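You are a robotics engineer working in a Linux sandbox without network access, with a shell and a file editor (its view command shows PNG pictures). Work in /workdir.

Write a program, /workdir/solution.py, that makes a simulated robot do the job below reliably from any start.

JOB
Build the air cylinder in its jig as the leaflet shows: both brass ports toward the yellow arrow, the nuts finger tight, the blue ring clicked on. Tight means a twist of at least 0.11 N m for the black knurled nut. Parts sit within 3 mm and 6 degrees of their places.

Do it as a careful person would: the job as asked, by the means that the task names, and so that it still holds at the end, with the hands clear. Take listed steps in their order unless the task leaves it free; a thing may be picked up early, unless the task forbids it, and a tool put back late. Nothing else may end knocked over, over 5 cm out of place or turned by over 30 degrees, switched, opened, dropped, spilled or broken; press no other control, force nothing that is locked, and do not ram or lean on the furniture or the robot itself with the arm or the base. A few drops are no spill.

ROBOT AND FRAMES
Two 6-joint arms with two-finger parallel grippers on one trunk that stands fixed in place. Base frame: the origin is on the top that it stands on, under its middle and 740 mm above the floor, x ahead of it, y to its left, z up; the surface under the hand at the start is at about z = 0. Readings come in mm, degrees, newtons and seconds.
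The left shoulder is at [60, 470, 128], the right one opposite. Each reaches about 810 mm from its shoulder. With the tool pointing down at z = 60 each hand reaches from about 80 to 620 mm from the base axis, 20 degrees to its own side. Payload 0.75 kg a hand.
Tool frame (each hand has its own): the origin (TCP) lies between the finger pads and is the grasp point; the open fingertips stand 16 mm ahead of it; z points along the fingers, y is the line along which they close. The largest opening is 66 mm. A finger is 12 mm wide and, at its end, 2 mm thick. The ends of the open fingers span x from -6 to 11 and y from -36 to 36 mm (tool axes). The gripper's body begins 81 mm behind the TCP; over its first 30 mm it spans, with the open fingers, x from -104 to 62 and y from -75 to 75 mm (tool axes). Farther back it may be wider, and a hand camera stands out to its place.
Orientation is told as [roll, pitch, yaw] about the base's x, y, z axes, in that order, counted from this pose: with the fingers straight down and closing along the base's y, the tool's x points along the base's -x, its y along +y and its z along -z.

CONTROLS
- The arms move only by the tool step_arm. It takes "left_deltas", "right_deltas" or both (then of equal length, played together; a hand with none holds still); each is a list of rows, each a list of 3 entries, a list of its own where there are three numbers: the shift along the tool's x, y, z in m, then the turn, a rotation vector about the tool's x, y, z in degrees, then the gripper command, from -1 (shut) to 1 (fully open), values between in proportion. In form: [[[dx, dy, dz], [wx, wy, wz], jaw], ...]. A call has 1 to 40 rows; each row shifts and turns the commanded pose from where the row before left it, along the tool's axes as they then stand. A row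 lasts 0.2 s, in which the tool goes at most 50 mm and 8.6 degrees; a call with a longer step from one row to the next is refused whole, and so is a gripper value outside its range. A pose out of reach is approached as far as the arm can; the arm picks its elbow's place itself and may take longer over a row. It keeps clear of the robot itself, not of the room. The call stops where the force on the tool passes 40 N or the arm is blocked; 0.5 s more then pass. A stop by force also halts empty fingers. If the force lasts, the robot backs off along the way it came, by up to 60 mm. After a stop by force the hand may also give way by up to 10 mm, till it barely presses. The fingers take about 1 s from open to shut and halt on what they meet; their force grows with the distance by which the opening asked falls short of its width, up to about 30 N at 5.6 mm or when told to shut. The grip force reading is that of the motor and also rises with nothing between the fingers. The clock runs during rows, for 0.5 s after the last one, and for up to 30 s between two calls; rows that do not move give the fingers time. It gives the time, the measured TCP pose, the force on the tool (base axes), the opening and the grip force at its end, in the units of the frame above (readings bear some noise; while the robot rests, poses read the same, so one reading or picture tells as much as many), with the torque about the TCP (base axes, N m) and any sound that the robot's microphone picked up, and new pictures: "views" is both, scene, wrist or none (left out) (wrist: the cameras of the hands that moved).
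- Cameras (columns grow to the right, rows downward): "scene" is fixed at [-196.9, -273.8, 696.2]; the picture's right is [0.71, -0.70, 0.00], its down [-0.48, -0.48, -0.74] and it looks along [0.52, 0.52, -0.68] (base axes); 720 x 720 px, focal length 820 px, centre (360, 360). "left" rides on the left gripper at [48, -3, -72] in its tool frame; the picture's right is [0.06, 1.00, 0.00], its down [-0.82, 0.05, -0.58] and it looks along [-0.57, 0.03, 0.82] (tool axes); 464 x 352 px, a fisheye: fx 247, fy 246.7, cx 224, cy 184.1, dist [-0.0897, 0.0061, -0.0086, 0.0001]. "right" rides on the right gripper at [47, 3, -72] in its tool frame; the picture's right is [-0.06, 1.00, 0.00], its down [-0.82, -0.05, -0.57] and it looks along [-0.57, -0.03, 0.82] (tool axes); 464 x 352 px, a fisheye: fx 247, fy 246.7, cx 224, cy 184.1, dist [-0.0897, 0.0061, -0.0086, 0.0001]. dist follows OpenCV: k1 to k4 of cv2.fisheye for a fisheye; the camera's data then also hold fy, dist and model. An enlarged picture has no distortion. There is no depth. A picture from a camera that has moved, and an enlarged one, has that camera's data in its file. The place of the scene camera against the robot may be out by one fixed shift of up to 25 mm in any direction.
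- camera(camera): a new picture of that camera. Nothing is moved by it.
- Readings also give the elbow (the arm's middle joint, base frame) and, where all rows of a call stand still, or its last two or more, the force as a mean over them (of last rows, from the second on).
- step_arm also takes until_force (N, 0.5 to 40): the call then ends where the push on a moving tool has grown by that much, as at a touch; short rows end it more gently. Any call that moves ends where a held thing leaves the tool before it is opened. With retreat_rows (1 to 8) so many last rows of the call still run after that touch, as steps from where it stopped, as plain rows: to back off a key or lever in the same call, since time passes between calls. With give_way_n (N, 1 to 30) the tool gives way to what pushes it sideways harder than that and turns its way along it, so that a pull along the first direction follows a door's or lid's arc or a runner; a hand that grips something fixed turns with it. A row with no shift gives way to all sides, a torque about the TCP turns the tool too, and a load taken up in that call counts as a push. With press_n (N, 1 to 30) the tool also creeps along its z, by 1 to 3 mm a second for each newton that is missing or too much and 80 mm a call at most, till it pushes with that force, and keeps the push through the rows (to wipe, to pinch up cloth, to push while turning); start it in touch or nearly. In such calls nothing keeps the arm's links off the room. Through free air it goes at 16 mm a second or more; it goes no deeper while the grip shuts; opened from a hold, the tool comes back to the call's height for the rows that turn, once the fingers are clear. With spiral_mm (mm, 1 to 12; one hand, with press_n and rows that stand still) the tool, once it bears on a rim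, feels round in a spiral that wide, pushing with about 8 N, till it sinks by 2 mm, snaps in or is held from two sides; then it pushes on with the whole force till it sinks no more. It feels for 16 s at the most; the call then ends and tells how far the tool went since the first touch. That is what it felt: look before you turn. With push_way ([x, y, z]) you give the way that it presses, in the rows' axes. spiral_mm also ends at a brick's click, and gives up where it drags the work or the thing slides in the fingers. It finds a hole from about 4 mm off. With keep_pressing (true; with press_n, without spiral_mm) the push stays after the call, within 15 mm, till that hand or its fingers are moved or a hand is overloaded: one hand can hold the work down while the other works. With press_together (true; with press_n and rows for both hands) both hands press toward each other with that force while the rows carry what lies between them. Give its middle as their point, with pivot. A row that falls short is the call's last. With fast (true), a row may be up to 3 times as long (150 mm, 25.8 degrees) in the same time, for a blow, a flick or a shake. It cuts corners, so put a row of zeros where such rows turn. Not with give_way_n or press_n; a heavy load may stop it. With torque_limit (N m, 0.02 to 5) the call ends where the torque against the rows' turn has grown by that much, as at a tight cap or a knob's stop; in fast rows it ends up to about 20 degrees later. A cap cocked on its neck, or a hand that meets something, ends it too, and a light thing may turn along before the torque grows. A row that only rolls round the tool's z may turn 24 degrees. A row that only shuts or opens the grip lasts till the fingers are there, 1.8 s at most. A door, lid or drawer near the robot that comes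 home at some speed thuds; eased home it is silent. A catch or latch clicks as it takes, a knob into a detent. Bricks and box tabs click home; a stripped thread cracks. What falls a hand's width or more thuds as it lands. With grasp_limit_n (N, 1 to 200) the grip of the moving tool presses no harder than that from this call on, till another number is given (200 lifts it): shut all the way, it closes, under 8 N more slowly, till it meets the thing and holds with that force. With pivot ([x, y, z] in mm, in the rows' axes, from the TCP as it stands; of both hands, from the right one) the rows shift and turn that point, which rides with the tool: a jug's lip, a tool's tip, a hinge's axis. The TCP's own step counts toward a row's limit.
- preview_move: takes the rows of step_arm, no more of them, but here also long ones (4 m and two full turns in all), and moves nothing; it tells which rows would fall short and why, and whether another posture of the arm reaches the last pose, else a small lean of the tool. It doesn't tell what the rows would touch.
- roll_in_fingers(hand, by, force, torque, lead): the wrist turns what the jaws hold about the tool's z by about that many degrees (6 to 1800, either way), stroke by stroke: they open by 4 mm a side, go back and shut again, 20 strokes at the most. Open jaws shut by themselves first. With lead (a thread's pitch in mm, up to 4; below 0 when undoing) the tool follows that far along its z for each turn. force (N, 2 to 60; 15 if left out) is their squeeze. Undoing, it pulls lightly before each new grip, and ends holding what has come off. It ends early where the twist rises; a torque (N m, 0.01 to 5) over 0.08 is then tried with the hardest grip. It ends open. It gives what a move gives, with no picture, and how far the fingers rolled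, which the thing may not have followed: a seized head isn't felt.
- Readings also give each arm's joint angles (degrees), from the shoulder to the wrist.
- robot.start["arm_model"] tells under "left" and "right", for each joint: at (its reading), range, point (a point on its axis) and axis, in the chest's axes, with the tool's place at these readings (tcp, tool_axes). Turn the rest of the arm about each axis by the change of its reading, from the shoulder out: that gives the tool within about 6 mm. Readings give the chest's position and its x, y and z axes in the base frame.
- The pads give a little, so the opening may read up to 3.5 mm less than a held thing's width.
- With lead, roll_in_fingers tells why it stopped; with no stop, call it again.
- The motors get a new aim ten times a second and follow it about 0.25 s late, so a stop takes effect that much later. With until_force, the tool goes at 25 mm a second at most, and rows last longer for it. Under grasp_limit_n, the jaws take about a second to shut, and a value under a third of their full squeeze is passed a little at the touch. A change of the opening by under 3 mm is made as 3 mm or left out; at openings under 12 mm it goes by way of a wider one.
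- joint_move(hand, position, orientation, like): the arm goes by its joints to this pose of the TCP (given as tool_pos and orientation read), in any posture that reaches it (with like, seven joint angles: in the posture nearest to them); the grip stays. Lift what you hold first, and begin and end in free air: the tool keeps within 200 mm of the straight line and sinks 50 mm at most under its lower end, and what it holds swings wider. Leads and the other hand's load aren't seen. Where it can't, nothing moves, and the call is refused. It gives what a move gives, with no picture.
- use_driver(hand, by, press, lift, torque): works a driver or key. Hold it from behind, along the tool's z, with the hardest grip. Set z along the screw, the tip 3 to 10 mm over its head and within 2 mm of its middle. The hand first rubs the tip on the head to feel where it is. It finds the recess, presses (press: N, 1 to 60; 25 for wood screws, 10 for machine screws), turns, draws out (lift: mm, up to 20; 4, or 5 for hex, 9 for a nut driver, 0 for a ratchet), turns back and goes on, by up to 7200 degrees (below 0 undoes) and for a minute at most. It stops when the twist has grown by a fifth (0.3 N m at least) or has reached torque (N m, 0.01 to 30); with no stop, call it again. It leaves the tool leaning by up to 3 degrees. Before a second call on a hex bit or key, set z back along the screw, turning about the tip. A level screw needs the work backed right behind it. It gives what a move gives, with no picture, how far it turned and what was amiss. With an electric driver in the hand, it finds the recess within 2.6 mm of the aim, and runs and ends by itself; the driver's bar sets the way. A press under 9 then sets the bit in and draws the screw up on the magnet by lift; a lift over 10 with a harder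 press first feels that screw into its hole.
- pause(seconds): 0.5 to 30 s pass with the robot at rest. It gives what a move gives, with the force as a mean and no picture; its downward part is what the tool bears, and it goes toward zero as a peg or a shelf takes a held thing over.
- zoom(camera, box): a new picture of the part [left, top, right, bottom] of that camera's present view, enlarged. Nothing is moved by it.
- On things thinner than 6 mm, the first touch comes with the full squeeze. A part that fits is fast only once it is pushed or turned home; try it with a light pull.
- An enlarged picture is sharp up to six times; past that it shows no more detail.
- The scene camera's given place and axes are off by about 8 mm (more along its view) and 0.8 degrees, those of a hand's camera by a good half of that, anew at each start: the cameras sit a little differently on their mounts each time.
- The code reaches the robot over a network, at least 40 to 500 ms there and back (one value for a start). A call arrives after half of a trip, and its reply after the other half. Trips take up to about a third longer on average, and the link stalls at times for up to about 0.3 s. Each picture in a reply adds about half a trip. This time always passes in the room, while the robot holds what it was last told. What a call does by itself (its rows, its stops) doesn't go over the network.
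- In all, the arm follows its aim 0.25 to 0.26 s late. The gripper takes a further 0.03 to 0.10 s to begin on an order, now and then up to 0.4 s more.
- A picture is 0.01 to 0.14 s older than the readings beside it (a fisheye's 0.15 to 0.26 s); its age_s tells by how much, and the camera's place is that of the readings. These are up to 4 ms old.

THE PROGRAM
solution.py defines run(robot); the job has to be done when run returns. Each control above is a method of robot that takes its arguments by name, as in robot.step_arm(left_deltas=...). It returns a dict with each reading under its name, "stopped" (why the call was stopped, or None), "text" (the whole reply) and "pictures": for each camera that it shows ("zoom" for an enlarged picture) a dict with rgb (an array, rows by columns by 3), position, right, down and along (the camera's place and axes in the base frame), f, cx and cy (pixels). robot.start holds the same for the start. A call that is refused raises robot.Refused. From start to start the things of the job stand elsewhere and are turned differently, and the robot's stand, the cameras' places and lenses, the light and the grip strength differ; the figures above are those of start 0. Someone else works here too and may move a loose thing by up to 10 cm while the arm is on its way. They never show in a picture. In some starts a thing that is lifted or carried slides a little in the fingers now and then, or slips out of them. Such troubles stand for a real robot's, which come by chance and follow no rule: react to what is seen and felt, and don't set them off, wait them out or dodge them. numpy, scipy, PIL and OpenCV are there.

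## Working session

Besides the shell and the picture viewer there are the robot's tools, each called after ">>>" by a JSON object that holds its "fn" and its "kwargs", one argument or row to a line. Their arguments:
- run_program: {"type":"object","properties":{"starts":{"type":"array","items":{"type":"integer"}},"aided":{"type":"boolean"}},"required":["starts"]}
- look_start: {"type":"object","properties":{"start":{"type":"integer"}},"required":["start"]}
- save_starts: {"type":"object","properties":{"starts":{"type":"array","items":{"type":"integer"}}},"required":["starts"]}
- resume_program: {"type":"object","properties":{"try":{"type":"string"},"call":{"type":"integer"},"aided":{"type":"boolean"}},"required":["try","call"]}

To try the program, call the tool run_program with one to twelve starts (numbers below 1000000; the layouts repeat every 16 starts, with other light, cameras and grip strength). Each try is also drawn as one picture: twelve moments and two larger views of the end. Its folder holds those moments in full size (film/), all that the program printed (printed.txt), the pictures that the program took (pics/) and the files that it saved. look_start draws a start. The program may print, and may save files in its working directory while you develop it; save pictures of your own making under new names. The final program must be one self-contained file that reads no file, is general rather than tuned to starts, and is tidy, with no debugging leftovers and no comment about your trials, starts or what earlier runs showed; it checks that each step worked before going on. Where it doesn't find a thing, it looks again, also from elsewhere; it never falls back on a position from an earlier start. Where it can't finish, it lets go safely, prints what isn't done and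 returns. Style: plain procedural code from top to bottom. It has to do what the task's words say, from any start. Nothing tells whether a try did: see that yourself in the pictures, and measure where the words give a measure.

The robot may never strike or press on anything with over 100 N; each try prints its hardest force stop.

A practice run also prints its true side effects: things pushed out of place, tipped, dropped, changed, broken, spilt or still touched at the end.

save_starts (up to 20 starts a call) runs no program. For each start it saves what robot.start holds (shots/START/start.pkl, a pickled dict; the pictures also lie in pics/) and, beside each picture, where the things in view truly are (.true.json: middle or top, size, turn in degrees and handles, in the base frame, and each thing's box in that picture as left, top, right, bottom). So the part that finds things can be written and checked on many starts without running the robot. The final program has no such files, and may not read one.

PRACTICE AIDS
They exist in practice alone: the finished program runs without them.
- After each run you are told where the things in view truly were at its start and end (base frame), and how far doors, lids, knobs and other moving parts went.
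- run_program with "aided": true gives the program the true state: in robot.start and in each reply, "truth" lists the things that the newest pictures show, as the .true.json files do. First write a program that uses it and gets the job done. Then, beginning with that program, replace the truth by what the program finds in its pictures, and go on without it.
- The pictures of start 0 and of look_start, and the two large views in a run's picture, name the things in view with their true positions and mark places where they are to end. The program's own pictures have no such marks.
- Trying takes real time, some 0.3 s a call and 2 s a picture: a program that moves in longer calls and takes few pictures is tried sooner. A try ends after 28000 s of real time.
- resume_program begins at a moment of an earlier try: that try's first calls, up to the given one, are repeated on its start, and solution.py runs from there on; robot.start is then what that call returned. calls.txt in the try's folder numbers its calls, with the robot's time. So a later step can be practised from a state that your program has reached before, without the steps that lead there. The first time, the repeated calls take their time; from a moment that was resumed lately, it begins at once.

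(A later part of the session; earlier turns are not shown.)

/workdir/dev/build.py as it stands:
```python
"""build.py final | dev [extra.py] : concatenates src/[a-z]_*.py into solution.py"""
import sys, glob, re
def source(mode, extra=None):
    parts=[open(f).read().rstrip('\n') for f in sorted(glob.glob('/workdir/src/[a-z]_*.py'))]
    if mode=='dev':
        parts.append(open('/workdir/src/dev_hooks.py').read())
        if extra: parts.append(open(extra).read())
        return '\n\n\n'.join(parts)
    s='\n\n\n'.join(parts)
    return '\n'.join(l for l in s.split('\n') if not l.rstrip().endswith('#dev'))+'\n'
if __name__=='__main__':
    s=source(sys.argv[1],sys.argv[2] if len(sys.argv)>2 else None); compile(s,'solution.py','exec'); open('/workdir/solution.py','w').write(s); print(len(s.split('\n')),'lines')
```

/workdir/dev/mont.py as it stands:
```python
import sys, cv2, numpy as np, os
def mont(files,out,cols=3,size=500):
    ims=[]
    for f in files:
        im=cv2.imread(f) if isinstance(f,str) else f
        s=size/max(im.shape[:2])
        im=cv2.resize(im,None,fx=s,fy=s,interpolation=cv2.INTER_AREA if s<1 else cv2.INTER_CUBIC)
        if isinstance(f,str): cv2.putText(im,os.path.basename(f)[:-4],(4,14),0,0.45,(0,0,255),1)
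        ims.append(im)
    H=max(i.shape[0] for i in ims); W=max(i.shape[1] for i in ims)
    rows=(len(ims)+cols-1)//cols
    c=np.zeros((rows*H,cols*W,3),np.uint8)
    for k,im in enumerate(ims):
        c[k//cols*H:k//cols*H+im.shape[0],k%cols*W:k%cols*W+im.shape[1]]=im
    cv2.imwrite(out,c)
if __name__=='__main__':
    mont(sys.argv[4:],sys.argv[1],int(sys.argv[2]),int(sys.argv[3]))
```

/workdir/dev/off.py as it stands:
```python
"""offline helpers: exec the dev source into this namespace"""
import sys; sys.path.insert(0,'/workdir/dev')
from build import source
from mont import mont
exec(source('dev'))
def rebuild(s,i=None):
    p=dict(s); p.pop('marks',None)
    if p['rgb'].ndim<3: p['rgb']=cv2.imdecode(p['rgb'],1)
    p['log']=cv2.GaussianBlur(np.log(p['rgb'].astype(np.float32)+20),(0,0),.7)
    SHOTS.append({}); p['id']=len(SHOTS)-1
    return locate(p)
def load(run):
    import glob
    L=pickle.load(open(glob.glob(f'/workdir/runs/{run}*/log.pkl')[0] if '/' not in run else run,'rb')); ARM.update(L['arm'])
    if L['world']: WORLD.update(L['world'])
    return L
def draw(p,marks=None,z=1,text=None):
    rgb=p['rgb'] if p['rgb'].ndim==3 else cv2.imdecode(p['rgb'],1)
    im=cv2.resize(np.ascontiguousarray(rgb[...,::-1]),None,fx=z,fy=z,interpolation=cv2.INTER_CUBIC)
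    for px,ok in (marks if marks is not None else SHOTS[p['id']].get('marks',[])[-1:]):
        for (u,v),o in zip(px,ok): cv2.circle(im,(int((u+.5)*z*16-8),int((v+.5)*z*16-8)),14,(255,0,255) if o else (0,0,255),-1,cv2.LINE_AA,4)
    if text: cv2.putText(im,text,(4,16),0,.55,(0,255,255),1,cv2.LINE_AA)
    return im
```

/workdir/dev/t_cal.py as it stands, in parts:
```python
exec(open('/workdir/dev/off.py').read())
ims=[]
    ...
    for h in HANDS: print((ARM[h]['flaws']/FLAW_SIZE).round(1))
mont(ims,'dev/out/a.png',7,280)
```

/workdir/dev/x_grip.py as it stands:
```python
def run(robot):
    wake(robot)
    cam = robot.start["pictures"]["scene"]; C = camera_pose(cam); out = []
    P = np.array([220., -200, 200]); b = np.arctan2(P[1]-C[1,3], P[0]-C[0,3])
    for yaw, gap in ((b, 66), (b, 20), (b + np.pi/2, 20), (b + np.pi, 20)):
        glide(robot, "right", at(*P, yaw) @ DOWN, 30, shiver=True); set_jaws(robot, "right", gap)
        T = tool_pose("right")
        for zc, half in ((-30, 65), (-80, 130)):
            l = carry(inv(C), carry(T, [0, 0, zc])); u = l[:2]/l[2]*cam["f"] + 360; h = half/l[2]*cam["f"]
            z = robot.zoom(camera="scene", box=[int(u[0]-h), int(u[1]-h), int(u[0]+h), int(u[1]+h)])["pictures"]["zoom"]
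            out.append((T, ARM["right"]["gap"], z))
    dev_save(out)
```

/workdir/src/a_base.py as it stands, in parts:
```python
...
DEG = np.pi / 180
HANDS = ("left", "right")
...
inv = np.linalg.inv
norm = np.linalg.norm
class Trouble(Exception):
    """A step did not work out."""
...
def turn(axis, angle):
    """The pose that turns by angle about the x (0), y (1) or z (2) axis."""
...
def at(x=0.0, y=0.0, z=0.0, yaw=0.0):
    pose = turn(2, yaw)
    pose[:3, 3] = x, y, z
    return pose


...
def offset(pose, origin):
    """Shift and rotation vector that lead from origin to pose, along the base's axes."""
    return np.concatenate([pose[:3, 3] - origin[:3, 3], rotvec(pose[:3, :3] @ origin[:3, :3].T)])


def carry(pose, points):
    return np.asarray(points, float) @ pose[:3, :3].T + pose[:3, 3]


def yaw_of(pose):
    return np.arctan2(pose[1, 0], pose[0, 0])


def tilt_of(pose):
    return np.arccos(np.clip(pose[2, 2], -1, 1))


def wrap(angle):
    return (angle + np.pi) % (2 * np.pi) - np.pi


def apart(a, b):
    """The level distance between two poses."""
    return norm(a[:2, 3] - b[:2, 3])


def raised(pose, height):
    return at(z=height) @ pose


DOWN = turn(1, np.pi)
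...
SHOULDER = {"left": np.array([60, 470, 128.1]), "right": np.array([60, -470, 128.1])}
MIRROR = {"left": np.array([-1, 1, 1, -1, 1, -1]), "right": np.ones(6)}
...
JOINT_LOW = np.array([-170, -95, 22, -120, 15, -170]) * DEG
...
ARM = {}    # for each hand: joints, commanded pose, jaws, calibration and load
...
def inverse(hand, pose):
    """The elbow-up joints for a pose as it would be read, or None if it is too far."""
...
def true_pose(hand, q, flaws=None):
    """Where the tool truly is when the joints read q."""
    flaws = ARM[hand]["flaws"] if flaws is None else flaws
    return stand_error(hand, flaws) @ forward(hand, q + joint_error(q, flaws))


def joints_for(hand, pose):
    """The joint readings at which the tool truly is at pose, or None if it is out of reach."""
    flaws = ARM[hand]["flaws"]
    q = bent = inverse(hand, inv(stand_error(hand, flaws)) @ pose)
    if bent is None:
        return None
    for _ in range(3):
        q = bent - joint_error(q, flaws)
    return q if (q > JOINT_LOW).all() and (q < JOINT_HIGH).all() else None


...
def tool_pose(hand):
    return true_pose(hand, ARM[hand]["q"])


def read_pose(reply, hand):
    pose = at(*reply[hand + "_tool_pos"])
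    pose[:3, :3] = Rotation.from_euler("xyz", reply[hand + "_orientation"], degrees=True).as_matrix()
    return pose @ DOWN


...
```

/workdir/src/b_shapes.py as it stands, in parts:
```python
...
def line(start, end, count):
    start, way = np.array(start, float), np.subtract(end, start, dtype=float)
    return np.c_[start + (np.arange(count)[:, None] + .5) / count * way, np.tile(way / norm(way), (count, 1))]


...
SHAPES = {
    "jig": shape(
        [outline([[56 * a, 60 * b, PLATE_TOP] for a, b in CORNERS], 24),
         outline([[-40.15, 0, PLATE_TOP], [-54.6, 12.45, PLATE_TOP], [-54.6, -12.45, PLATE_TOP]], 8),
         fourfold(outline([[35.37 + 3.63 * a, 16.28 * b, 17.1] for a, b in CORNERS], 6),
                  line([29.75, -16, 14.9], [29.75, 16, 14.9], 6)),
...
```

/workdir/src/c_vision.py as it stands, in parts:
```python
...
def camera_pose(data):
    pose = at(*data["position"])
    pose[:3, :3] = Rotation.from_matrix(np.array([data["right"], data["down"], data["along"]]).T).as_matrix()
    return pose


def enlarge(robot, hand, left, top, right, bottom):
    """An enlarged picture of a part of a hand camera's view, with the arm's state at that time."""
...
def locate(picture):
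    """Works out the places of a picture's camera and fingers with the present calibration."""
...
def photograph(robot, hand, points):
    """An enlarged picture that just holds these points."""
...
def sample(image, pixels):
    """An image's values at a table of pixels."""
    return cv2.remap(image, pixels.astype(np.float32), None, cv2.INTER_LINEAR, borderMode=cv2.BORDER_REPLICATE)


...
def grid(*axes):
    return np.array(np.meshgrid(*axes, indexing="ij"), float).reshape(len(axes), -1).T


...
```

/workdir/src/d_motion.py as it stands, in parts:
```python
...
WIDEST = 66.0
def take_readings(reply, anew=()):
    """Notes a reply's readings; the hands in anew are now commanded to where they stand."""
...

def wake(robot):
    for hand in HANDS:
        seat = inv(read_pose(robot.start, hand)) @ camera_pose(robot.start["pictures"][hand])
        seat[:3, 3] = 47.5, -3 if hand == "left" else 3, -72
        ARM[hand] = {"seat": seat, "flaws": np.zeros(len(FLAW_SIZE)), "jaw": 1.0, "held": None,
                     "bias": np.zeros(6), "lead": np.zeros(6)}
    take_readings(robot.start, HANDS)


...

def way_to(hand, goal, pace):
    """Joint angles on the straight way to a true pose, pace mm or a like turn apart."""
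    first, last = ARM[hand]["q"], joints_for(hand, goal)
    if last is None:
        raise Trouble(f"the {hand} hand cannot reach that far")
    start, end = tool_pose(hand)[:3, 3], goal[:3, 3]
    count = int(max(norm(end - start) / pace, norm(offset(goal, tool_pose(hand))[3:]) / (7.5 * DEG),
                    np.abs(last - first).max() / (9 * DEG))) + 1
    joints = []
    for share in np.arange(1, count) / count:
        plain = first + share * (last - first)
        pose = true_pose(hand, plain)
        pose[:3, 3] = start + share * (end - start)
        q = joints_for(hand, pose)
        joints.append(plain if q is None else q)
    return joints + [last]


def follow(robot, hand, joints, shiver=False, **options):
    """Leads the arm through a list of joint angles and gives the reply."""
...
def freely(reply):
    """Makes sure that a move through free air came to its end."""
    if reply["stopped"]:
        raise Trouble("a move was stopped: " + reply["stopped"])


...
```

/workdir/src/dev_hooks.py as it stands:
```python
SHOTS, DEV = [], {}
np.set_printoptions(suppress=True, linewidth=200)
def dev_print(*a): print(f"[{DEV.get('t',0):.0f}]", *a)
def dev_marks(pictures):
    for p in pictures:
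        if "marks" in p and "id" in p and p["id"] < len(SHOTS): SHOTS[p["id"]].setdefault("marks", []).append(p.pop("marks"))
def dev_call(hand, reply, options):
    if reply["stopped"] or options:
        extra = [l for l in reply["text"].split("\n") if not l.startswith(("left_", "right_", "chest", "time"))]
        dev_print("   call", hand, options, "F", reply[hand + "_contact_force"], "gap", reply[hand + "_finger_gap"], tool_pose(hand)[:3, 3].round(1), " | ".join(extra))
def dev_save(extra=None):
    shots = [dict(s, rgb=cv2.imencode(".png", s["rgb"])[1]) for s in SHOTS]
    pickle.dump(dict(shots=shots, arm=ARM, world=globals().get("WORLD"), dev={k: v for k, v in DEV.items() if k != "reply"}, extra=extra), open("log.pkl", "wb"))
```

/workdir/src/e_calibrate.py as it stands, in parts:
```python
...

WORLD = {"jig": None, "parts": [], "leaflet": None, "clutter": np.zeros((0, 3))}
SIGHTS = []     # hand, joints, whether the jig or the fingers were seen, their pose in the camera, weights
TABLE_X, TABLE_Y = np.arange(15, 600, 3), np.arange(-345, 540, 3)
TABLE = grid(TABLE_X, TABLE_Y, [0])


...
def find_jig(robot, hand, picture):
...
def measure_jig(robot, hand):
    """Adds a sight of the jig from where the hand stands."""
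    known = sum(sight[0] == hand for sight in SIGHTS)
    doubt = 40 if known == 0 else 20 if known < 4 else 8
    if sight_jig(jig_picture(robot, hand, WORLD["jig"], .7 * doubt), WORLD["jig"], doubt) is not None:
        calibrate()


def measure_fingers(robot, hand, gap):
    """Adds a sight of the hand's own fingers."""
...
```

>>> {"fn": "run_program", "kwargs": {
  "starts": [11]
}}

```text
start 11: the program crashed; ended at 6 s after 4 calls; force stops 0; side effects: none; picture: runs/007_start11/film.png
truly, at the start (base frame, mm): tie-rod end cap middle [390.0, -46.0, 60.0], turned -67.0 degrees; cylinder barrel middle [293.0, -156.0, 32.0], turned -13.0 degrees; piston middle [223.0, 388.0, 62.0], turned -66.0 degrees; front cap middle [176.0, -132.0, 16.0], turned 76.0 degrees; black knurled nut middle [261.0, 159.0, 8.0], turned 28.0 degrees; black knurled nut middle [155.0, 42.0, 8.0], turned -130.0 degrees; black knurled nut middle [142.0, 106.0, 8.0], turned -159.0 degrees; black knurled nut middle [361.0, 134.0, 8.0], turned 113.0 degrees; blue wiper ring middle [396.0, 89.0, 5.0], turned 130.0 degrees; brass knurled nut middle [278.0, -285.0, 14.0], turned 90.0 degrees; brass knurled nut middle [318.0, -285.0, 14.0], turned 90.0 degrees; brass knurled nut middle [238.0, -285.0, 14.0], turned 90.0 degrees; nut block middle [278.0, -285.0, 5.0], turned -90.0 degrees; leaflet middle [591.0, 68.0, 133.0], turned -92.0 degrees; nut block middle [253.0, 280.0, 5.0], turned -90.0 degrees; studded hub middle [257.0, -383.0, 25.0], turned -76.0 degrees
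truly, at the end (base frame, mm): tie-rod end cap middle [390.0, -46.0, 60.0], turned -67.0 degrees; cylinder barrel middle [293.0, -156.0, 32.0], turned -13.0 degrees; piston middle [223.0, 388.0, 62.0], turned -66.0 degrees; front cap middle [176.0, -132.0, 16.0], turned 76.0 degrees; black knurled nut middle [261.0, 159.0, 8.0], turned 28.0 degrees; black knurled nut middle [155.0, 42.0, 8.0], turned -130.0 degrees; black knurled nut middle [142.0, 106.0, 8.0], turned -159.0 degrees; black knurled nut middle [361.0, 134.0, 8.0], turned 113.0 degrees; blue wiper ring middle [396.0, 89.0, 5.0], turned 130.0 degrees; brass knurled nut middle [238.0, -285.0, 14.0], turned 90.0 degrees; brass knurled nut middle [278.0, -285.0, 14.0], turned 90.0 degrees; nut block middle [278.0, -285.0, 5.0], turned -90.0 degrees; brass knurled nut middle [318.0, -285.0, 14.0], turned 90.0 degrees; studded hub middle [257.0, -383.0, 25.0], turned -76.0 degrees; bushed flex ring middle [368.0, -395.0, 7.0], turned -65.0 degrees; nut block middle [253.0, 280.0, 5.0], turned -90.0 degrees
Traceback (most recent call last):
  File "solution.py", line 808, in run
    z = robot.zoom(camera="scene", box=[int(u[0]-h), int(u[1]-h), int(u[0]+h), int(u[1]+h)])["pictures"]["zoom"]
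        ~~~~~~~~~~^^^^^^^^^^^^^^^^^^^^^^^^^^^^^^^^^^^^^^^^^^^^^^^^^^^^^^^^^^^^^^^^^^^^^^^^^^
Refused: 769 is not a number from 0 to 720
```

```bash
cd /workdir && sed -i 's/box=\[int(u\[0\]-h), int(u\[1\]-h), int(u\[0\]+h), int(u\[1\]+h)\]/box=[int(np.clip(v,0,720)) for v in (u[0]-h,u[1]-h,u[0]+h,u[1]+h)]/; s/\[220., -200, 200\]/[220., -100, 200]/' dev/x_grip.py && python3 dev/build.py dev dev/x_grip.py
```

```text
811 lines
```

>>> {"fn": "run_program", "kwargs": {
  "starts": [11],
  "aided": true
}}

```text
start 11: the program ran to its end; ended at 25 s after 16 calls; force stops 0; side effects: none; picture: runs/008_start11/film.png
truly, at the start (base frame, mm): tie-rod end cap middle [390.0, -46.0, 60.0], turned -67.0 degrees; cylinder barrel middle [293.0, -156.0, 32.0], turned -13.0 degrees; piston middle [223.0, 388.0, 62.0], turned -66.0 degrees; front cap middle [176.0, -132.0, 16.0], turned 76.0 degrees; black knurled nut middle [261.0, 159.0, 8.0], turned 28.0 degrees; black knurled nut middle [155.0, 42.0, 8.0], turned -130.0 degrees; black knurled nut middle [142.0, 106.0, 8.0], turned -159.0 degrees; black knurled nut middle [361.0, 134.0, 8.0], turned 113.0 degrees; blue wiper ring middle [396.0, 89.0, 5.0], turned 130.0 degrees; brass knurled nut middle [278.0, -285.0, 14.0], turned 90.0 degrees; brass knurled nut middle [318.0, -285.0, 14.0], turned 90.0 degrees; brass knurled nut middle [238.0, -285.0, 14.0], turned 90.0 degrees; nut block middle [278.0, -285.0, 5.0], turned -90.0 degrees; leaflet middle [591.0, 68.0, 133.0], turned -92.0 degrees; nut block middle [253.0, 280.0, 5.0], turned -90.0 degrees; studded hub middle [257.0, -383.0, 25.0], turned -76.0 degrees
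truly, at the end (base frame, mm): tie-rod end cap middle [390.0, -46.0, 60.0], turned -67.0 degrees; cylinder barrel middle [293.0, -156.0, 32.0], turned -13.0 degrees; piston middle [223.0, 388.0, 62.0], turned -66.0 degrees; front cap middle [176.0, -132.0, 16.0], turned 76.0 degrees; black knurled nut middle [261.0, 159.0, 8.0], turned 28.0 degrees; black knurled nut middle [155.0, 42.0, 8.0], turned -130.0 degrees; black knurled nut middle [142.0, 106.0, 8.0], turned -159.0 degrees; black knurled nut middle [361.0, 134.0, 8.0], turned 113.0 degrees; blue wiper ring middle [396.0, 89.0, 5.0], turned 130.0 degrees; brass knurled nut middle [238.0, -285.0, 14.0], turned 90.0 degrees; brass knurled nut middle [278.0, -285.0, 14.0], turned 90.0 degrees; nut block middle [278.0, -285.0, 5.0], turned -90.0 degrees; brass knurled nut middle [318.0, -285.0, 14.0], turned 90.0 degrees; studded hub middle [257.0, -383.0, 25.0], turned -76.0 degrees; nut block middle [253.0, 280.0, 5.0], turned -90.0 degrees; bushed flex ring middle [368.0, -395.0, 7.0], turned -65.0 degrees
```

```bash
cd /workdir && cat > dev/t_grip.py <<'E'
exec(open('/workdir/dev/off.py').read())
L=load('008'); ims=[]
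for k,(T,gap,z) in enumerate(L['extra']):
    C=camera_pose(z); im=np.ascontiguousarray(((z['rgb']/255.)**.5*255).astype(np.uint8)[...,::-1])
    # rectify on the tool plane facing the camera
    ax=1 if k<4 else 0
    half=(65,130)[k%2]; zc=(-30,-80)[k%2]; n=600
    a,b=np.meshgrid(np.linspace(-half,half,n),np.linspace(zc-half,zc+half,n)); P=np.zeros((n,n,3)); P[...,ax]=a; P[...,2]=b
    l=carry(inv(C)@T,P); uv=l[...,:2]/l[...,2:]*z['f']+[z['cx']-.5,z['cy']-.5]
    r=sample(im,uv)
    for v in range(-120,121,20):
        u=int((v+half)/2/half*n); cv2.line(r,(u,0),(u,n),(0,200,255) if v==0 else (0,120,120),1); cv2.putText(r,str(v),(u+2,12),0,.4,(0,0,255),1)
    for v in range(-200,41,20):
        u=int((v-zc+half)/2/half*n); cv2.line(r,(0,u),(n,u),(0,200,255) if v==0 else (0,120,120),1); cv2.putText(r,str(v),(0,u-2),0,.4,(0,0,255),1)
    ims.append(r); print(gap)
mont([ims[i] for i in (0,2,4,1,3,5)],'dev/out/a.png',3,600)
E
python3 dev/t_grip.py
```

```text
66.0
66.0
19.8
19.8
19.8
19.8
19.8
19.8
```

View /workdir/dev/out/a.png

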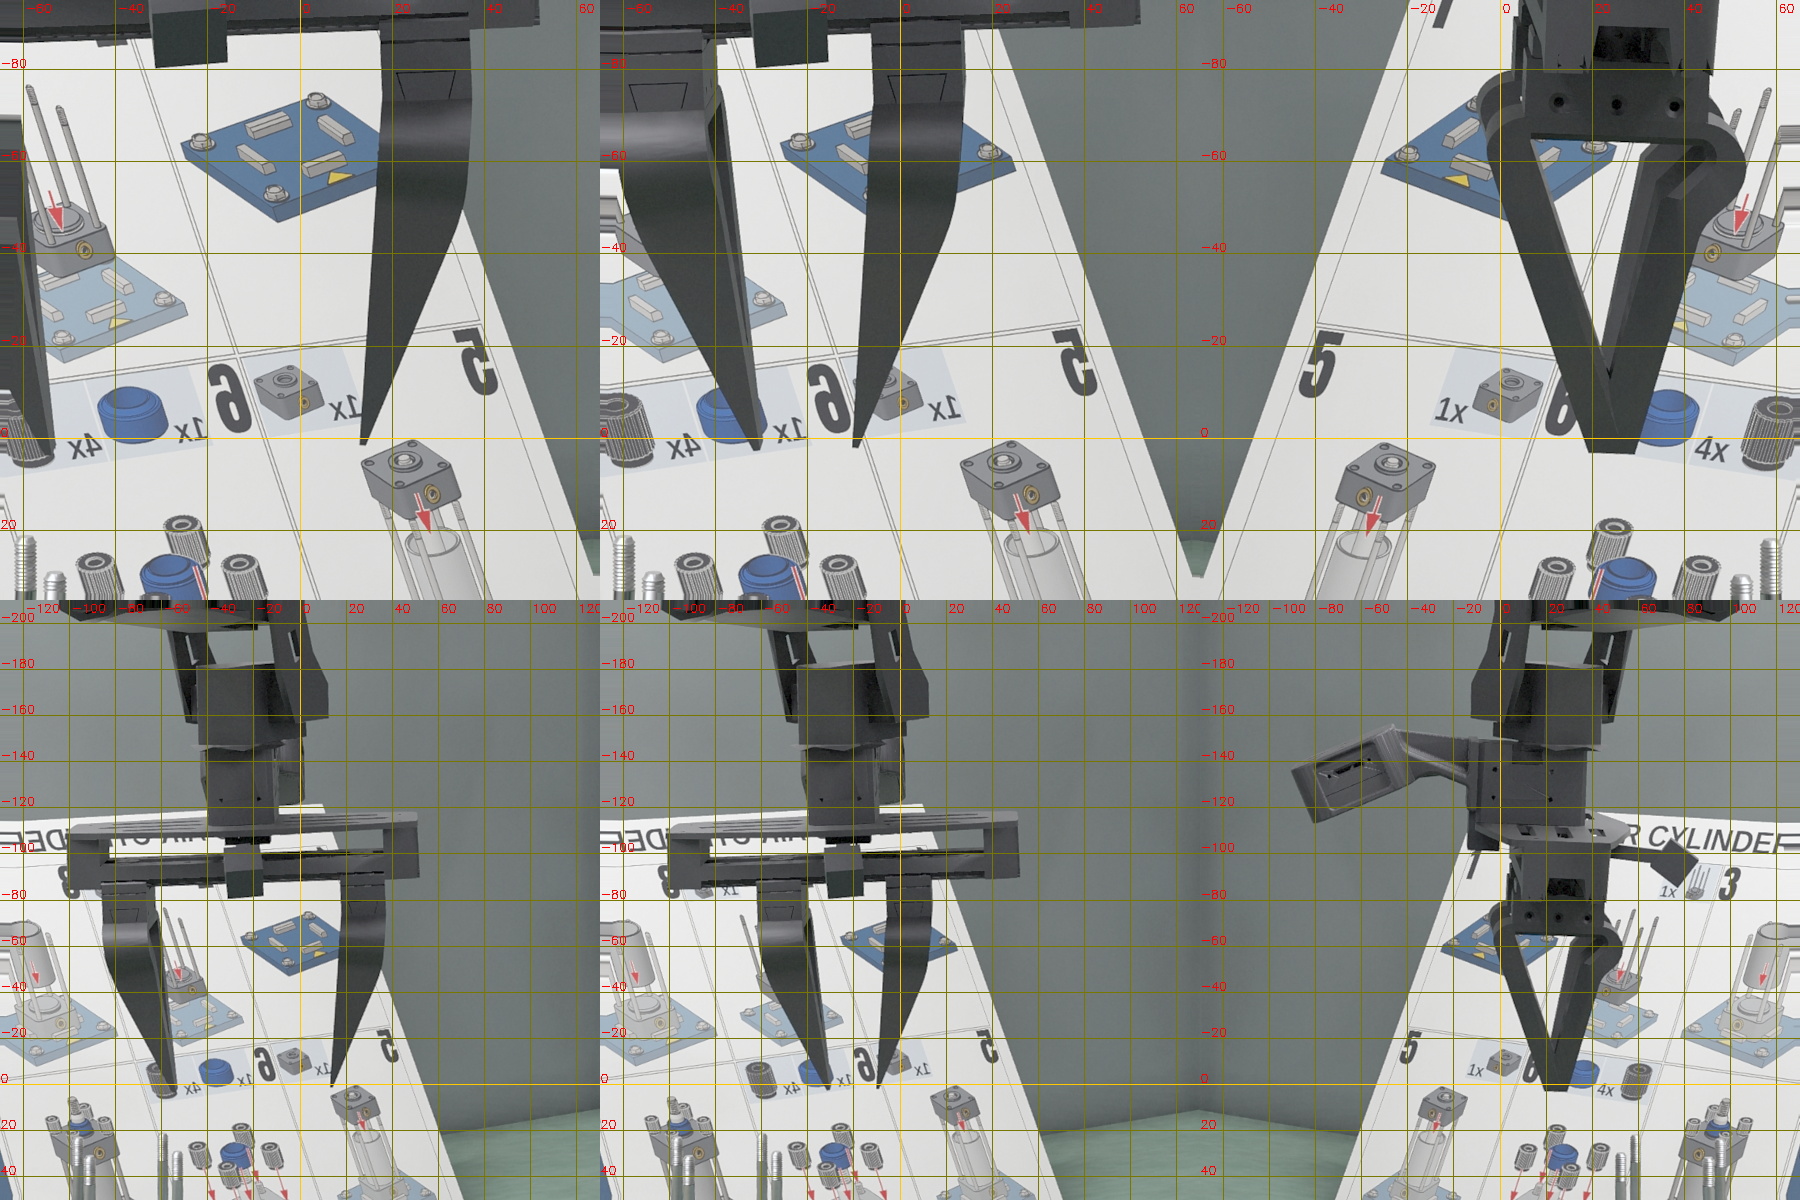

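```bash
cd /workdir
cat > src/f_room.py <<'E'
# ---------------------------------------------------------------- keeping clear

ROOM = {"blocks": [], "rounds": [(0, 0, 0, 52, 0, 115), (-5, 0, 0, 30, 0, 2000)]
        + [(*SHOULDER[hand][:2], 0, radius, 0, top) for hand in HANDS for radius, top in ((130, 25), (70, 190))]}
LEAFLET_LEAN, LEAFLET_TOP, CLUTTER_TOP = .33, 275, 24
PARK = {"left": at(280, 430, 240, -np.pi / 2) @ DOWN, "right": at(260, -400, 240, np.pi / 2) @ DOWN}


def finger_points(gap):
    """Points on the fingers, in the tool frame."""
    points = []
    for up in np.r_[0:40:4, 40:95:8]:
        flare = min(up, 63)
        across = np.linspace(-.4 - .35 * flare, 9.6 + .25 * flare, 3 + flare // 8)
        points += [[x, side * (gap / 2 + y), 16 - up] for x in across for side in (1, -1)
                   for y in (.09 * up, min(1.8 + .47 * up, 28))]
    return np.array(points)


BODY = np.vstack([grid(np.linspace(-26, 26, 6), np.linspace(-76, 76, 16), [-78]),
                  grid(np.linspace(32, 62, 4), [-10, 0, 10], [-66]),
                  grid(np.linspace(-112, -35, 8), np.linspace(-24, 24, 5), [-96, -140])])


def distance(points, solid):
    """How far the points stay from a shape, taken to reach down to the top; all in the shape's frame."""
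    gaps = [np.maximum(np.hypot(points[:, 0] - x, points[:, 1] - y) - radius, points[:, 2] - top).min()
            for x, y, _, radius, _, top in solid["rounds"]]
    for planes in solid["blocks"]:
        planes = planes[planes[:, 2] > -.9]
        gaps.append((points @ planes[:, :3].T + planes[:, 3]).max(1).min())
    return min(gaps)


def standing(but=None):
    """The jig and the parts that no hand holds, as (shape, pose) pairs."""
    return [(SHAPES["jig"], WORLD["jig"])] + [(SHAPES[part["kind"]], part["pose"]) for part in WORLD["parts"]
                                              if part is not but and part["pose"] is not None]


def clearance(points, things):
    """How far the points stay from the room, the leaflet, low clutter and the (shape, pose) pairs."""
    gaps = [distance(points, ROOM)]
    beyond = np.interp(points[:, 1], TABLE_Y, WORLD["leaflet"]) + LEAFLET_LEAN * points[:, 2] - points[:, 0]
    gaps.append(np.maximum(beyond, points[:, 2] - LEAFLET_TOP).min())
    low = points[points[:, 2] < CLUTTER_TOP + 20]
    if len(low):
        cells = ((low[:, :2] - TABLE[0, :2]) / 3).round().clip(0, [len(TABLE_X) - 1, len(TABLE_Y) - 1]).astype(int)
        gaps.append(np.maximum(WORLD["clutter"][cells[:, 0], cells[:, 1]], low[:, 2] - CLUTTER_TOP).min())
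    middle, size = points[:, :2].mean(0), np.ptp(points[:, :2], axis=0).max()
    for solid, pose in things:
        if norm(pose[:2, 3] - middle) < size + 140:
            gaps.append(distance(carry(inv(pose), points), solid))
    return min(gaps)


def hand_points(hand):
    """Points on a gripper and on what it holds, in the tool frame."""
    points = [finger_points(ARM[hand]["gap"]), BODY]
    if ARM[hand]["held"]:
        part = ARM[hand]["held"]
        points.append(carry(part["in hand"], SHAPES[part["kind"]]["edges"][:, :3]))
    return np.vstack(points)


def highest(hand, pose, height):
    """The joints for pose, raised as near to that height as the arm gets."""
    for lift in np.arange(max(height - pose[2, 3], 0), -10, -10).clip(0):
        q = joints_for(hand, raised(pose, lift))
        if q is not None:
            return q


def travel(robot, hand, goal, pace=30.0, margin=22.0):
    """Goes up, across and down to a true pose, high enough to clear all that is known."""
    level = [true_pose(hand, q) for q in [ARM[hand]["q"]] + way_to(hand, goal, pace)]
    points, things = hand_points(hand), standing() if WORLD["jig"] is not None else []
    routes = []
    for height in np.arange(min(level[0][2, 3], goal[2, 3]), 330, 20):
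        joints = [q for q in (highest(hand, pose, height) for pose in level) if q is not None]
        room = [clearance(carry(true_pose(hand, q), points), things) for q in joints]
        routes.append((min(min(room), margin) - height / 1000, joints))
        if min(room) >= margin:
            break
    room, joints = max(routes, key=lambda route: route[0])
    dev_print("   travel", hand, goal[:3, 3].round(), "top", true_pose(hand, joints[len(joints) // 2])[2, 3].round(), "room", round(room, 1))  #dev
    up = way_to(hand, true_pose(hand, joints[0]), pace) if true_pose(hand, joints[0])[2, 3] > level[0][2, 3] + 3 else []
    down = way_to(hand, goal, pace / 2, joints[-1]) if true_pose(hand, joints[-1])[2, 3] > goal[2, 3] + 3 else []
    freely(follow(robot, hand, up + up[-1:] + joints[1:] + down[:0] + joints[-1:] * bool(down) + down, shiver=True))


def park(robot, hand):
    if norm(tool_pose(hand)[:3, 3] - PARK[hand][:3, 3]) > 40:
        travel(robot, hand, PARK[hand], 40)


def make_way(robot, hand):
    """Takes the other hand out of the way."""
    park(robot, HANDS[1 - HANDS.index(hand)])


def unbend(robot, hand):
    """Leads an arm away from the straight elbow, where straight moves may turn it inside out."""
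    if ARM[hand]["q"][2] < 30 * DEG:
        pose = read_pose(robot.start, hand)
        inward = (SHOULDER[hand] - pose[:3, 3]) * [1, 1, 0]
        pose[:3, 3] += 45 * inward / norm(inward) + [0, 0, 20]
        like = np.insert(inverse(hand, pose) * MIRROR[hand] / DEG, 2, 0)
        take_readings(robot.joint_move(hand=hand, position=pose[:3, 3].tolist(), like=like.tolist(),
                                       orientation=list(robot.start[hand + "_orientation"])))
        ARM[hand]["command"] = pose


def vantage(hand, target, distance, roll=0.0, lean=0.0, bearing=0.0):
    """A tool pose that looks at a point, leaning outward as far as the reach calls for.

    roll and bearing (degrees) count from the direction in which the arm stretches; lean (degrees)
    tips the tool toward that bearing.
    """
    outward = np.arctan2(*(target - SHOULDER[hand])[1::-1])
    for more in (0, 10, 20, 30, 40, -10, -20):
        pose = (at(*target, outward) @ turn(1, -more * DEG) @ turn(2, bearing * DEG) @ turn(1, -lean * DEG)
                @ turn(2, (roll - bearing) * DEG) @ DOWN @ at(15, 0, -distance))
        if joints_for(hand, pose) is not None and pose[2, 3] > 170 and clearance(carry(pose, BODY), []) > 25:
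            return pose
E
python3 - <<'E'
p='/workdir/src/d_motion.py'; s=open(p).read()
s=s.replace('''def way_to(hand, goal, pace):
    """Joint angles on the straight way to a true pose, pace mm or a like turn apart."""
    first, last = ARM[hand]["q"], joints_for(hand, goal)
    if last is None:
        raise Trouble(f"the {hand} hand cannot reach that far")
    start, end = tool_pose(hand)[:3, 3], goal[:3, 3]
    count = int(max(norm(end - start) / pace, norm(offset(goal, tool_pose(hand))[3:]) / (7.5 * DEG),
                    np.abs(last - first).max() / (9 * DEG))) + 1
''','''def way_to(hand, goal, pace, first=None):
    """Joint angles on the straight way to a true pose, pace mm or a like turn apart."""
    first, last = ARM[hand]["q"] if first is None else first, joints_for(hand, goal)
    if last is None:
        raise Trouble(f"the {hand} hand cannot reach that far")
    start, end = true_pose(hand, first)[:3, 3], goal[:3, 3]
    spin = (last - first)[5] - (last - first)[0]
    count = int(max(norm(end - start) / pace, np.abs(np.r_[last - first, spin]).max() / (8 * DEG))) + 1
''')
s=s.replace('''    return q if (q > JOINT_LOW).all()''','''    return q if (q > JOINT_LOW).all()''')
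open(p,'w').write(s)
p='/workdir/src/f_room.py'; s=open(p).read()
s=s.replace("up + up[-1:] + joints[1:] + down[:0] + joints[-1:] * bool(down) + down","up + up[-1:] + joints[1:] + joints[-1:] + down")
open(p,'w').write(s)
p='/workdir/src/e_calibrate.py'; s=open(p).read()
s=s.replace('''WORLD = {"jig": None, "parts": [], "leaflet": None, "clutter": np.zeros((0, 3))}
SIGHTS = []     # hand, joints, whether the jig or the fingers were seen, their pose in the camera, weights
TABLE_X, TABLE_Y = np.arange(15, 600, 3), np.arange(-345, 540, 3)
TABLE = grid(TABLE_X, TABLE_Y, [0])
''','''TABLE_X, TABLE_Y = np.arange(15, 630, 3), np.arange(-345, 540, 3)
TABLE = grid(TABLE_X, TABLE_Y, [0])

# The jig's pose, the parts, the x of the leaflet's foot for each y, and each spot's distance from clutter.
WORLD = {"jig": None, "parts": [], "leaflet": np.full(len(TABLE_Y), 420.0),
         "clutter": np.full((len(TABLE_X), len(TABLE_Y)), 100.0)}
SIGHTS = []     # hand, joints, whether the jig or the fingers were seen, their pose in the camera, weights
''')
open(p,'w').write(s)
E
cat > src/g_survey.py <<'E'
# ---------------------------------------------------------------- finding the things

ROWS = {"left": (30, 220, 410), "right": (-160,)}
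COLUMNS, TILE = (120, 300, 480), 105


def look_down_at(robot, hand, x, y, yaw, height=250):
    """Brings the camera over a spot of the top; gives False where it cannot get there."""
    outward = np.arctan2(y - SHOULDER[hand][1], x - SHOULDER[hand][0])
    pose = vantage(hand, np.array([x, y, 0.0]), height, wrap(yaw * DEG - outward) / DEG)
    if pose is not None:
        travel(robot, hand, pose, 40)
    return pose is not None


def wide_picture(robot, hand):
    return enlarge(robot, hand, 110, 0, 340, 230)


def tile_picture(robot, hand, x, y):
    return photograph(robot, hand, grid([x - TILE, x + TILE], [y - TILE, y + TILE], [0]))


def learn_arm(robot, hand):
    """Calibrates an arm by looking at the jig from several sides, and at its own fingers."""
    for view in ((0, 0, 0), (110, 0, 0), (-110, 0, 0), (-40, 22, -80), (0, 22, 0), (40, 22, 80)):
        pose = vantage(hand, WORLD["jig"][:3, 3], 215, *view)
        if pose is not None:
            travel(robot, hand, pose, 40)
            measure_jig(robot, hand)
    if sum(sight[0] == hand for sight in SIGHTS) < 3:
        raise Trouble(f"the {hand} camera cannot make out the jig")
    for gap in (20, WIDEST):
        measure_fingers(robot, hand, gap)


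def first_look(robot):
    """Finds the jig, calibrates both arms and gives pictures of the whole top."""
    for hand in HANDS:
        unbend(robot, hand)
    make_way(robot, "left")
    for x, y in ((260, 150), (300, 30), (200, 100), (300, 300)):
        if WORLD["jig"] is None and look_down_at(robot, "left", x, y, -90):
            find_jig(robot, "left", wide_picture(robot, "left"))
    if WORLD["jig"] is None:
        raise Trouble("the jig is nowhere to be seen")
    pictures = []
    for hand, yaw in zip(HANDS, (-90, 90)):
        make_way(robot, hand)
        learn_arm(robot, hand)
        for y in ROWS[hand]:
            if look_down_at(robot, hand, COLUMNS[1], y, yaw):
                if abs(y - WORLD["jig"][1, 3]) > 100:
                    measure_jig(robot, hand)
                pictures += [tile_picture(robot, hand, x, y) for x in COLUMNS] + [wide_picture(robot, hand)]
    return [locate(picture) for picture in pictures]
E
cat > dev/x_survey.py <<'E'
def run(robot):
    wake(robot); ids = []
    try:
        ids = [p["id"] for p in first_look(robot)]
        print(np.sqrt((np.array(DEV["calib"]) ** 2).mean(0)).round(2), WORLD["jig"][:2, 3], yaw_of(WORLD["jig"]) / DEG)
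    finally:
        dev_save(dict(ids=ids, sights=SIGHTS, start=robot.start))
E
cat > src/dev_hooks.py <<'E'
SHOTS, DEV = [], {}
np.set_printoptions(suppress=True, linewidth=200)
def dev_print(*a):
    line = f"[{DEV.get('t',0):.0f}] " + " ".join(str(x) for x in a)
    if DEV.get("live"): open("log.txt", "a").write(line + "\n")
    elif not DEV.get("quiet"): print(line)
def dev_marks(pictures):
    for p in pictures:
        if "marks" in p and "id" in p and p["id"] < len(SHOTS): SHOTS[p["id"]].setdefault("marks", []).append(p.pop("marks"))
def dev_call(hand, reply, options):
    if reply["stopped"] or options:
        extra = [l for l in reply["text"].split("\n") if not l.startswith(("left_", "right_", "chest", "time"))]
        dev_print("   call", hand, options, "F", reply[hand + "_contact_force"], "gap", reply[hand + "_finger_gap"], tool_pose(hand)[:3, 3].round(1), " | ".join(extra))
def dev_save(extra=None):
    shots = [dict(s, rgb=cv2.imencode(".png", s["rgb"])[1]) for s in SHOTS]
    pickle.dump(dict(shots=shots, arm=ARM, world=globals().get("WORLD"), dev={k: v for k, v in DEV.items() if k != "reply"}, extra=extra), open("log.pkl", "wb"))
E
sed -i 's/^def wake(robot):/def wake(robot):\n    DEV["live"] = hasattr(robot, "zoom")  #dev/' src/d_motion.py
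python3 dev/build.py dev dev/x_survey.py
cat > dev/t_fake.py <<'E'
exec(open('/workdir/dev/off.py').read())
r=pickle.load(open('shots/3/start.pkl','rb'))
class R: start=r
wake(R)
for jig in ([253,90,0],[203,40,0],[253,-10,0]):
  for hand in HANDS:
    out=[]
    for view in ((0, 0, 0), (110, 0, 0), (-110, 0, 0), (-40, 22, -80), (0, 22, 0), (40, 22, 80)):
        p=vantage(hand,np.array(jig,float),215,*view); out.append(None if p is None else (int(p[2,3]),int(180-tilt_of(p)/DEG)))
    print(jig,hand,out)
E
python3 dev/t_fake.py
```

```text
998 lines
[253, 90, 0] left [(215, 0), (215, 0), (215, 0), (195, 21), (193, 21), (195, 21)]
[253, 90, 0] right [(209, 10), (212, 10), (212, 10), (187, 25), (193, 21), (187, 25)]
[203, 40, 0] left [(215, 0), (215, 0), (215, 0), (195, 21), (193, 21), (174, 31)]
[203, 40, 0] right [(215, 0), (212, 10), (212, 10), None, (193, 21), (195, 21)]
[253, -10, 0] left [(215, 0), (215, 0), (215, 0), (195, 21), (193, 21), (195, 21)]
[253, -10, 0] right [(215, 0), (215, 0), (215, 0), (195, 21), (193, 21), (195, 21)]
```

>>> {"fn": "run_program", "kwargs": {
  "starts": [3,6,7,11],
  "aided": true
}}

```text
start 3: the program crashed; ended at 8 s after 2 calls; force stops 0; side effects: none; picture: runs/009_start3/film.png
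truly, at the start (base frame, mm): tie-rod end cap middle [50.0, -95.0, 60.0], turned -76.0 degrees; cylinder barrel middle [146.0, -66.0, 32.0], turned -156.0 degrees; piston middle [374.0, 186.0, 62.0], turned 143.0 degrees; front cap middle [325.0, 88.0, 16.0], turned 35.0 degrees; black knurled nut middle [248.0, -60.0, 8.0], turned -88.0 degrees; black knurled nut middle [108.0, 15.0, 8.0], turned -84.0 degrees; black knurled nut middle [368.0, 274.0, 8.0], turned -26.0 degrees; black knurled nut middle [174.0, 145.0, 8.0], turned -128.0 degrees; blue wiper ring middle [226.0, 190.0, 5.0], turned 2.0 degrees; leaflet middle [536.0, -51.0, 133.0], turned -91.0 degrees; brass knurled nut middle [268.0, -285.0, 14.0], turned 90.0 degrees; brass knurled nut middle [228.0, -285.0, 14.0], turned 90.0 degrees; nut block middle [203.0, 280.0, 5.0], turned -90.0 degrees; nut block middle [228.0, -285.0, 5.0], turned -90.0 degrees; brass knurled nut middle [188.0, -285.0, 14.0], turned 90.0 degrees; studded hub middle [207.0, -383.0, 25.0], turned -76.0 degrees
truly, at the end (base frame, mm): tie-rod end cap middle [50.0, -95.0, 60.0], turned -76.0 degrees; cylinder barrel middle [146.0, -66.0, 32.0], turned -156.0 degrees; piston middle [374.0, 186.0, 62.0], turned 143.0 degrees; front cap middle [325.0, 88.0, 16.0], turned 35.0 degrees; black knurled nut middle [248.0, -60.0, 8.0], turned -88.0 degrees; black knurled nut middle [108.0, 15.0, 8.0], turned -84.0 degrees; black knurled nut middle [368.0, 274.0, 8.0], turned -26.0 degrees; black knurled nut middle [174.0, 145.0, 8.0], turned -128.0 degrees; blue wiper ring middle [226.0, 190.0, 5.0], turned 2.0 degrees; leaflet middle [536.0, -51.0, 133.0], turned -91.0 degrees; nut block middle [203.0, 280.0, 5.0], turned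 -90.0 degrees; leaflet middle [537.0, -525.0, 133.0], turned -90.0 degrees; brass knurled nut middle [268.0, -285.0, 14.0], turned 90.0 degrees; bushed flex ring middle [318.0, -395.0, 7.0], turned -65.0 degrees; brass knurled nut middle [228.0, -285.0, 14.0], turned 90.0 degrees; nut block middle [228.0, -285.0, 5.0], turned -90.0 degrees
Traceback (most recent call last):
  File "solution.py", line 994, in run
    ids = [p["id"] for p in first_look(robot)]
                            ~~~~~~~~~~^^^^^^^
  File "solution.py", line 954, in first_look
    make_way(robot, "left")
    ~~~~~~~~^^^^^^^^^^^^^^^
  File "solution.py", line 885, in make_way
    park(robot, HANDS[1 - HANDS.index(hand)])
    ~~~~^^^^^^^^^^^^^^^^^^^^^^^^^^^^^^^^^^^^^
  File "solution.py", line 880, in park
    travel(robot, hand, PARK[hand], 40)
    ~~~~~~^^^^^^^^^^^^^^^^^^^^^^^^^^^^^
  File "solution.py", line 875, in travel
    freely(follow(robot, hand, up + up[-1:] + joints[1:] + joints[-1:] + down, shiver=True))
    ~~~~~~^^^^^^^^^^^^^^^^^^^^^^^^^^^^^^^^^^^^^^^^^^^^^^^^^^^^^^^^^^^^^^^^^^^^^^^^^^^^^^^^^^
  File "solution.py", line 642, in freely
    raise Trouble("a move was stopped: " + reply["stopped"])
<run_path>.Trouble: a move was stopped: stopped in row 26 (right hand): the arm was blocked; the commanded pose is now the measured one

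start 6: the program ran to its end; ended at 118 s after 61 calls; force stops 0; side effects: none; picture: runs/009_start6/film.png
truly, at the start (base frame, mm): tie-rod end cap middle [382.0, 37.0, 60.0], turned 50.0 degrees; cylinder barrel middle [364.0, -134.0, 32.0], turned -162.0 degrees; piston middle [256.0, 133.0, 62.0], turned 178.0 degrees; front cap middle [108.0, 74.0, 16.0], turned 164.0 degrees; black knurled nut middle [104.0, 227.0, 8.0], turned -69.0 degrees; black knurled nut middle [143.0, 356.0, 8.0], turned 26.0 degrees; black knurled nut middle [366.0, 267.0, 8.0], turned 69.0 degrees; black knurled nut middle [546.0, 233.0, 8.0], turned -11.0 degrees; blue wiper ring middle [127.0, -45.0, 5.0], turned 10.0 degrees; bushed flex ring middle [368.0, -395.0, 7.0], turned -65.0 degrees; leaflet middle [587.0, -525.0, 133.0], turned -90.0 degrees; studded hub middle [257.0, -383.0, 25.0], turned -76.0 degrees; brass knurled nut middle [318.0, -285.0, 14.0], turned 90.0 degrees; nut block middle [253.0, 280.0, 5.0], turned -90.0 degrees; brass knurled nut middle [278.0, -285.0, 14.0], turned 90.0 degrees; nut block middle [278.0, -285.0, 5.0], turned -90.0 degrees
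truly, at the end (base frame, mm): tie-rod end cap middle [382.0, 37.0, 60.0], turned 50.0 degrees; cylinder barrel middle [364.0, -134.0, 32.0], turned -162.0 degrees; piston middle [256.0, 133.0, 62.0], turned 178.0 degrees; front cap middle [108.0, 74.0, 16.0], turned 164.0 degrees; black knurled nut middle [104.0, 227.0, 8.0], turned -69.0 degrees; black knurled nut middle [143.0, 356.0, 8.0], turned 26.0 degrees; black knurled nut middle [366.0, 267.0, 8.0], turned 69.0 degrees; black knurled nut middle [546.0, 233.0, 8.0], turned -11.0 degrees; blue wiper ring middle [127.0, -45.0, 5.0], turned 10.0 degrees; brass knurled nut middle [318.0, -285.0, 14.0], turned 90.0 degrees; brass knurled nut middle [278.0, -285.0, 14.0], turned 90.0 degrees; brass knurled nut middle [238.0, -285.0, 14.0], turned 90.0 degrees; nut block middle [278.0, -285.0, 5.0], turned -90.0 degrees; nut block middle [253.0, 280.0, 5.0], turned -90.0 degrees; studded hub middle [257.0, -383.0, 25.0], turned -76.0 degrees; leaflet middle [546.0, -34.0, 133.0], turned -87.0 degrees
[0.79 1.11 0.96 0.62 0.71 0.57] [255.35100758  28.26455065] -0.737976814994672

start 7: the program ran to its end; ended at 121 s after 61 calls; force stops 0; side effects: none; picture: runs/009_start7/film.png
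truly, at the start (base frame, mm): tie-rod end cap middle [375.0, -86.0, 60.0], turned 74.0 degrees; cylinder barrel middle [396.0, 26.0, 32.0], turned 87.0 degrees; piston middle [255.0, 423.0, 62.0], turned 103.0 degrees; front cap middle [269.0, -126.0, 16.0], turned -148.0 degrees; black knurled nut middle [108.0, 30.0, 8.0], turned -127.0 degrees; black knurled nut middle [92.0, 192.0, 8.0], turned -178.0 degrees; black knurled nut middle [237.0, 104.0, 8.0], turned -35.0 degrees; black knurled nut middle [347.0, 288.0, 8.0], turned 36.0 degrees; blue wiper ring middle [491.0, 64.0, 5.0], turned -58.0 degrees; nut block middle [253.0, 280.0, 5.0], turned -90.0 degrees; brass knurled nut middle [278.0, -285.0, 14.0], turned 90.0 degrees; brass knurled nut middle [318.0, -285.0, 14.0], turned 90.0 degrees; brass knurled nut middle [238.0, -285.0, 14.0], turned 90.0 degrees; nut block middle [278.0, -285.0, 5.0], turned -90.0 degrees; leaflet middle [632.0, -20.0, 133.0], turned -89.0 degrees; studded hub middle [257.0, -383.0, 25.0], turned -76.0 degrees
truly, at the end (base frame, mm): tie-rod end cap middle [375.0, -86.0, 60.0], turned 74.0 degrees; cylinder barrel middle [396.0, 26.0, 32.0], turned 87.0 degrees; piston middle [255.0, 423.0, 62.0], turned 103.0 degrees; front cap middle [269.0, -126.0, 16.0], turned -148.0 degrees; black knurled nut middle [108.0, 30.0, 8.0], turned -127.0 degrees; black knurled nut middle [92.0, 192.0, 8.0], turned -178.0 degrees; black knurled nut middle [237.0, 104.0, 8.0], turned -35.0 degrees; black knurled nut middle [347.0, 288.0, 8.0], turned 36.0 degrees; blue wiper ring middle [491.0, 64.0, 5.0], turned -58.0 degrees; brass knurled nut middle [318.0, -285.0, 14.0], turned 90.0 degrees; brass knurled nut middle [278.0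, -285.0, 14.0], turned 90.0 degrees; brass knurled nut middle [238.0, -285.0, 14.0], turned 90.0 degrees; nut block middle [278.0, -285.0, 5.0], turned -90.0 degrees; nut block middle [253.0, 280.0, 5.0], turned -90.0 degrees; studded hub middle [257.0, -383.0, 25.0], turned -76.0 degrees; bushed flex ring middle [368.0, -395.0, 7.0], turned -65.0 degrees
[0.65 0.7  0.88 0.5  0.69 0.5 ] [249.94479904  36.64083757] 0.733829052542593

start 11: the program ran to its end; ended at 133 s after 61 calls; force stops 0; side effects: none; picture: runs/009_start11/film.png
truly, at the start (base frame, mm): tie-rod end cap middle [390.0, -46.0, 60.0], turned -67.0 degrees; cylinder barrel middle [293.0, -156.0, 32.0], turned -13.0 degrees; piston middle [223.0, 388.0, 62.0], turned -66.0 degrees; front cap middle [176.0, -132.0, 16.0], turned 76.0 degrees; black knurled nut middle [261.0, 159.0, 8.0], turned 28.0 degrees; black knurled nut middle [155.0, 42.0, 8.0], turned -130.0 degrees; black knurled nut middle [142.0, 106.0, 8.0], turned -159.0 degrees; black knurled nut middle [361.0, 134.0, 8.0], turned 113.0 degrees; blue wiper ring middle [396.0, 89.0, 5.0], turned 130.0 degrees; brass knurled nut middle [278.0, -285.0, 14.0], turned 90.0 degrees; brass knurled nut middle [318.0, -285.0, 14.0], turned 90.0 degrees; brass knurled nut middle [238.0, -285.0, 14.0], turned 90.0 degrees; nut block middle [278.0, -285.0, 5.0], turned -90.0 degrees; leaflet middle [591.0, 68.0, 133.0], turned -92.0 degrees; nut block middle [253.0, 280.0, 5.0], turned -90.0 degrees; studded hub middle [257.0, -383.0, 25.0], turned -76.0 degrees
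truly, at the end (base frame, mm): tie-rod end cap middle [390.0, -46.0, 60.0], turned -67.0 degrees; cylinder barrel middle [293.0, -156.0, 32.0], turned -13.0 degrees; piston middle [223.0, 388.0, 62.0], turned -66.0 degrees; front cap middle [176.0, -132.0, 16.0], turned 76.0 degrees; black knurled nut middle [261.0, 159.0, 8.0], turned 28.0 degrees; black knurled nut middle [155.0, 42.0, 8.0], turned -130.0 degrees; black knurled nut middle [142.0, 106.0, 8.0], turned -159.0 degrees; black knurled nut middle [361.0, 134.0, 8.0], turned 113.0 degrees; blue wiper ring middle [396.0, 89.0, 5.0], turned 130.0 degrees; brass knurled nut middle [278.0, -285.0, 14.0], turned 90.0 degrees; brass knurled nut middle [318.0, -285.0, 14.0], turned 90.0 degrees; brass knurled nut middle [238.0, -285.0, 14.0], turned 90.0 degrees; nut block middle [278.0, -285.0, 5.0], turned -90.0 degrees; nut block middle [253.0, 280.0, 5.0], turned -90.0 degrees; studded hub middle [257.0, -383.0, 25.0], turned -76.0 degrees; bushed flex ring middle [368.0, -395.0, 7.0], turned -65.0 degrees
[0.58 0.98 0.81 0.4  0.72 0.55] [264.05427996  33.54852038] -0.15556070759679422
```

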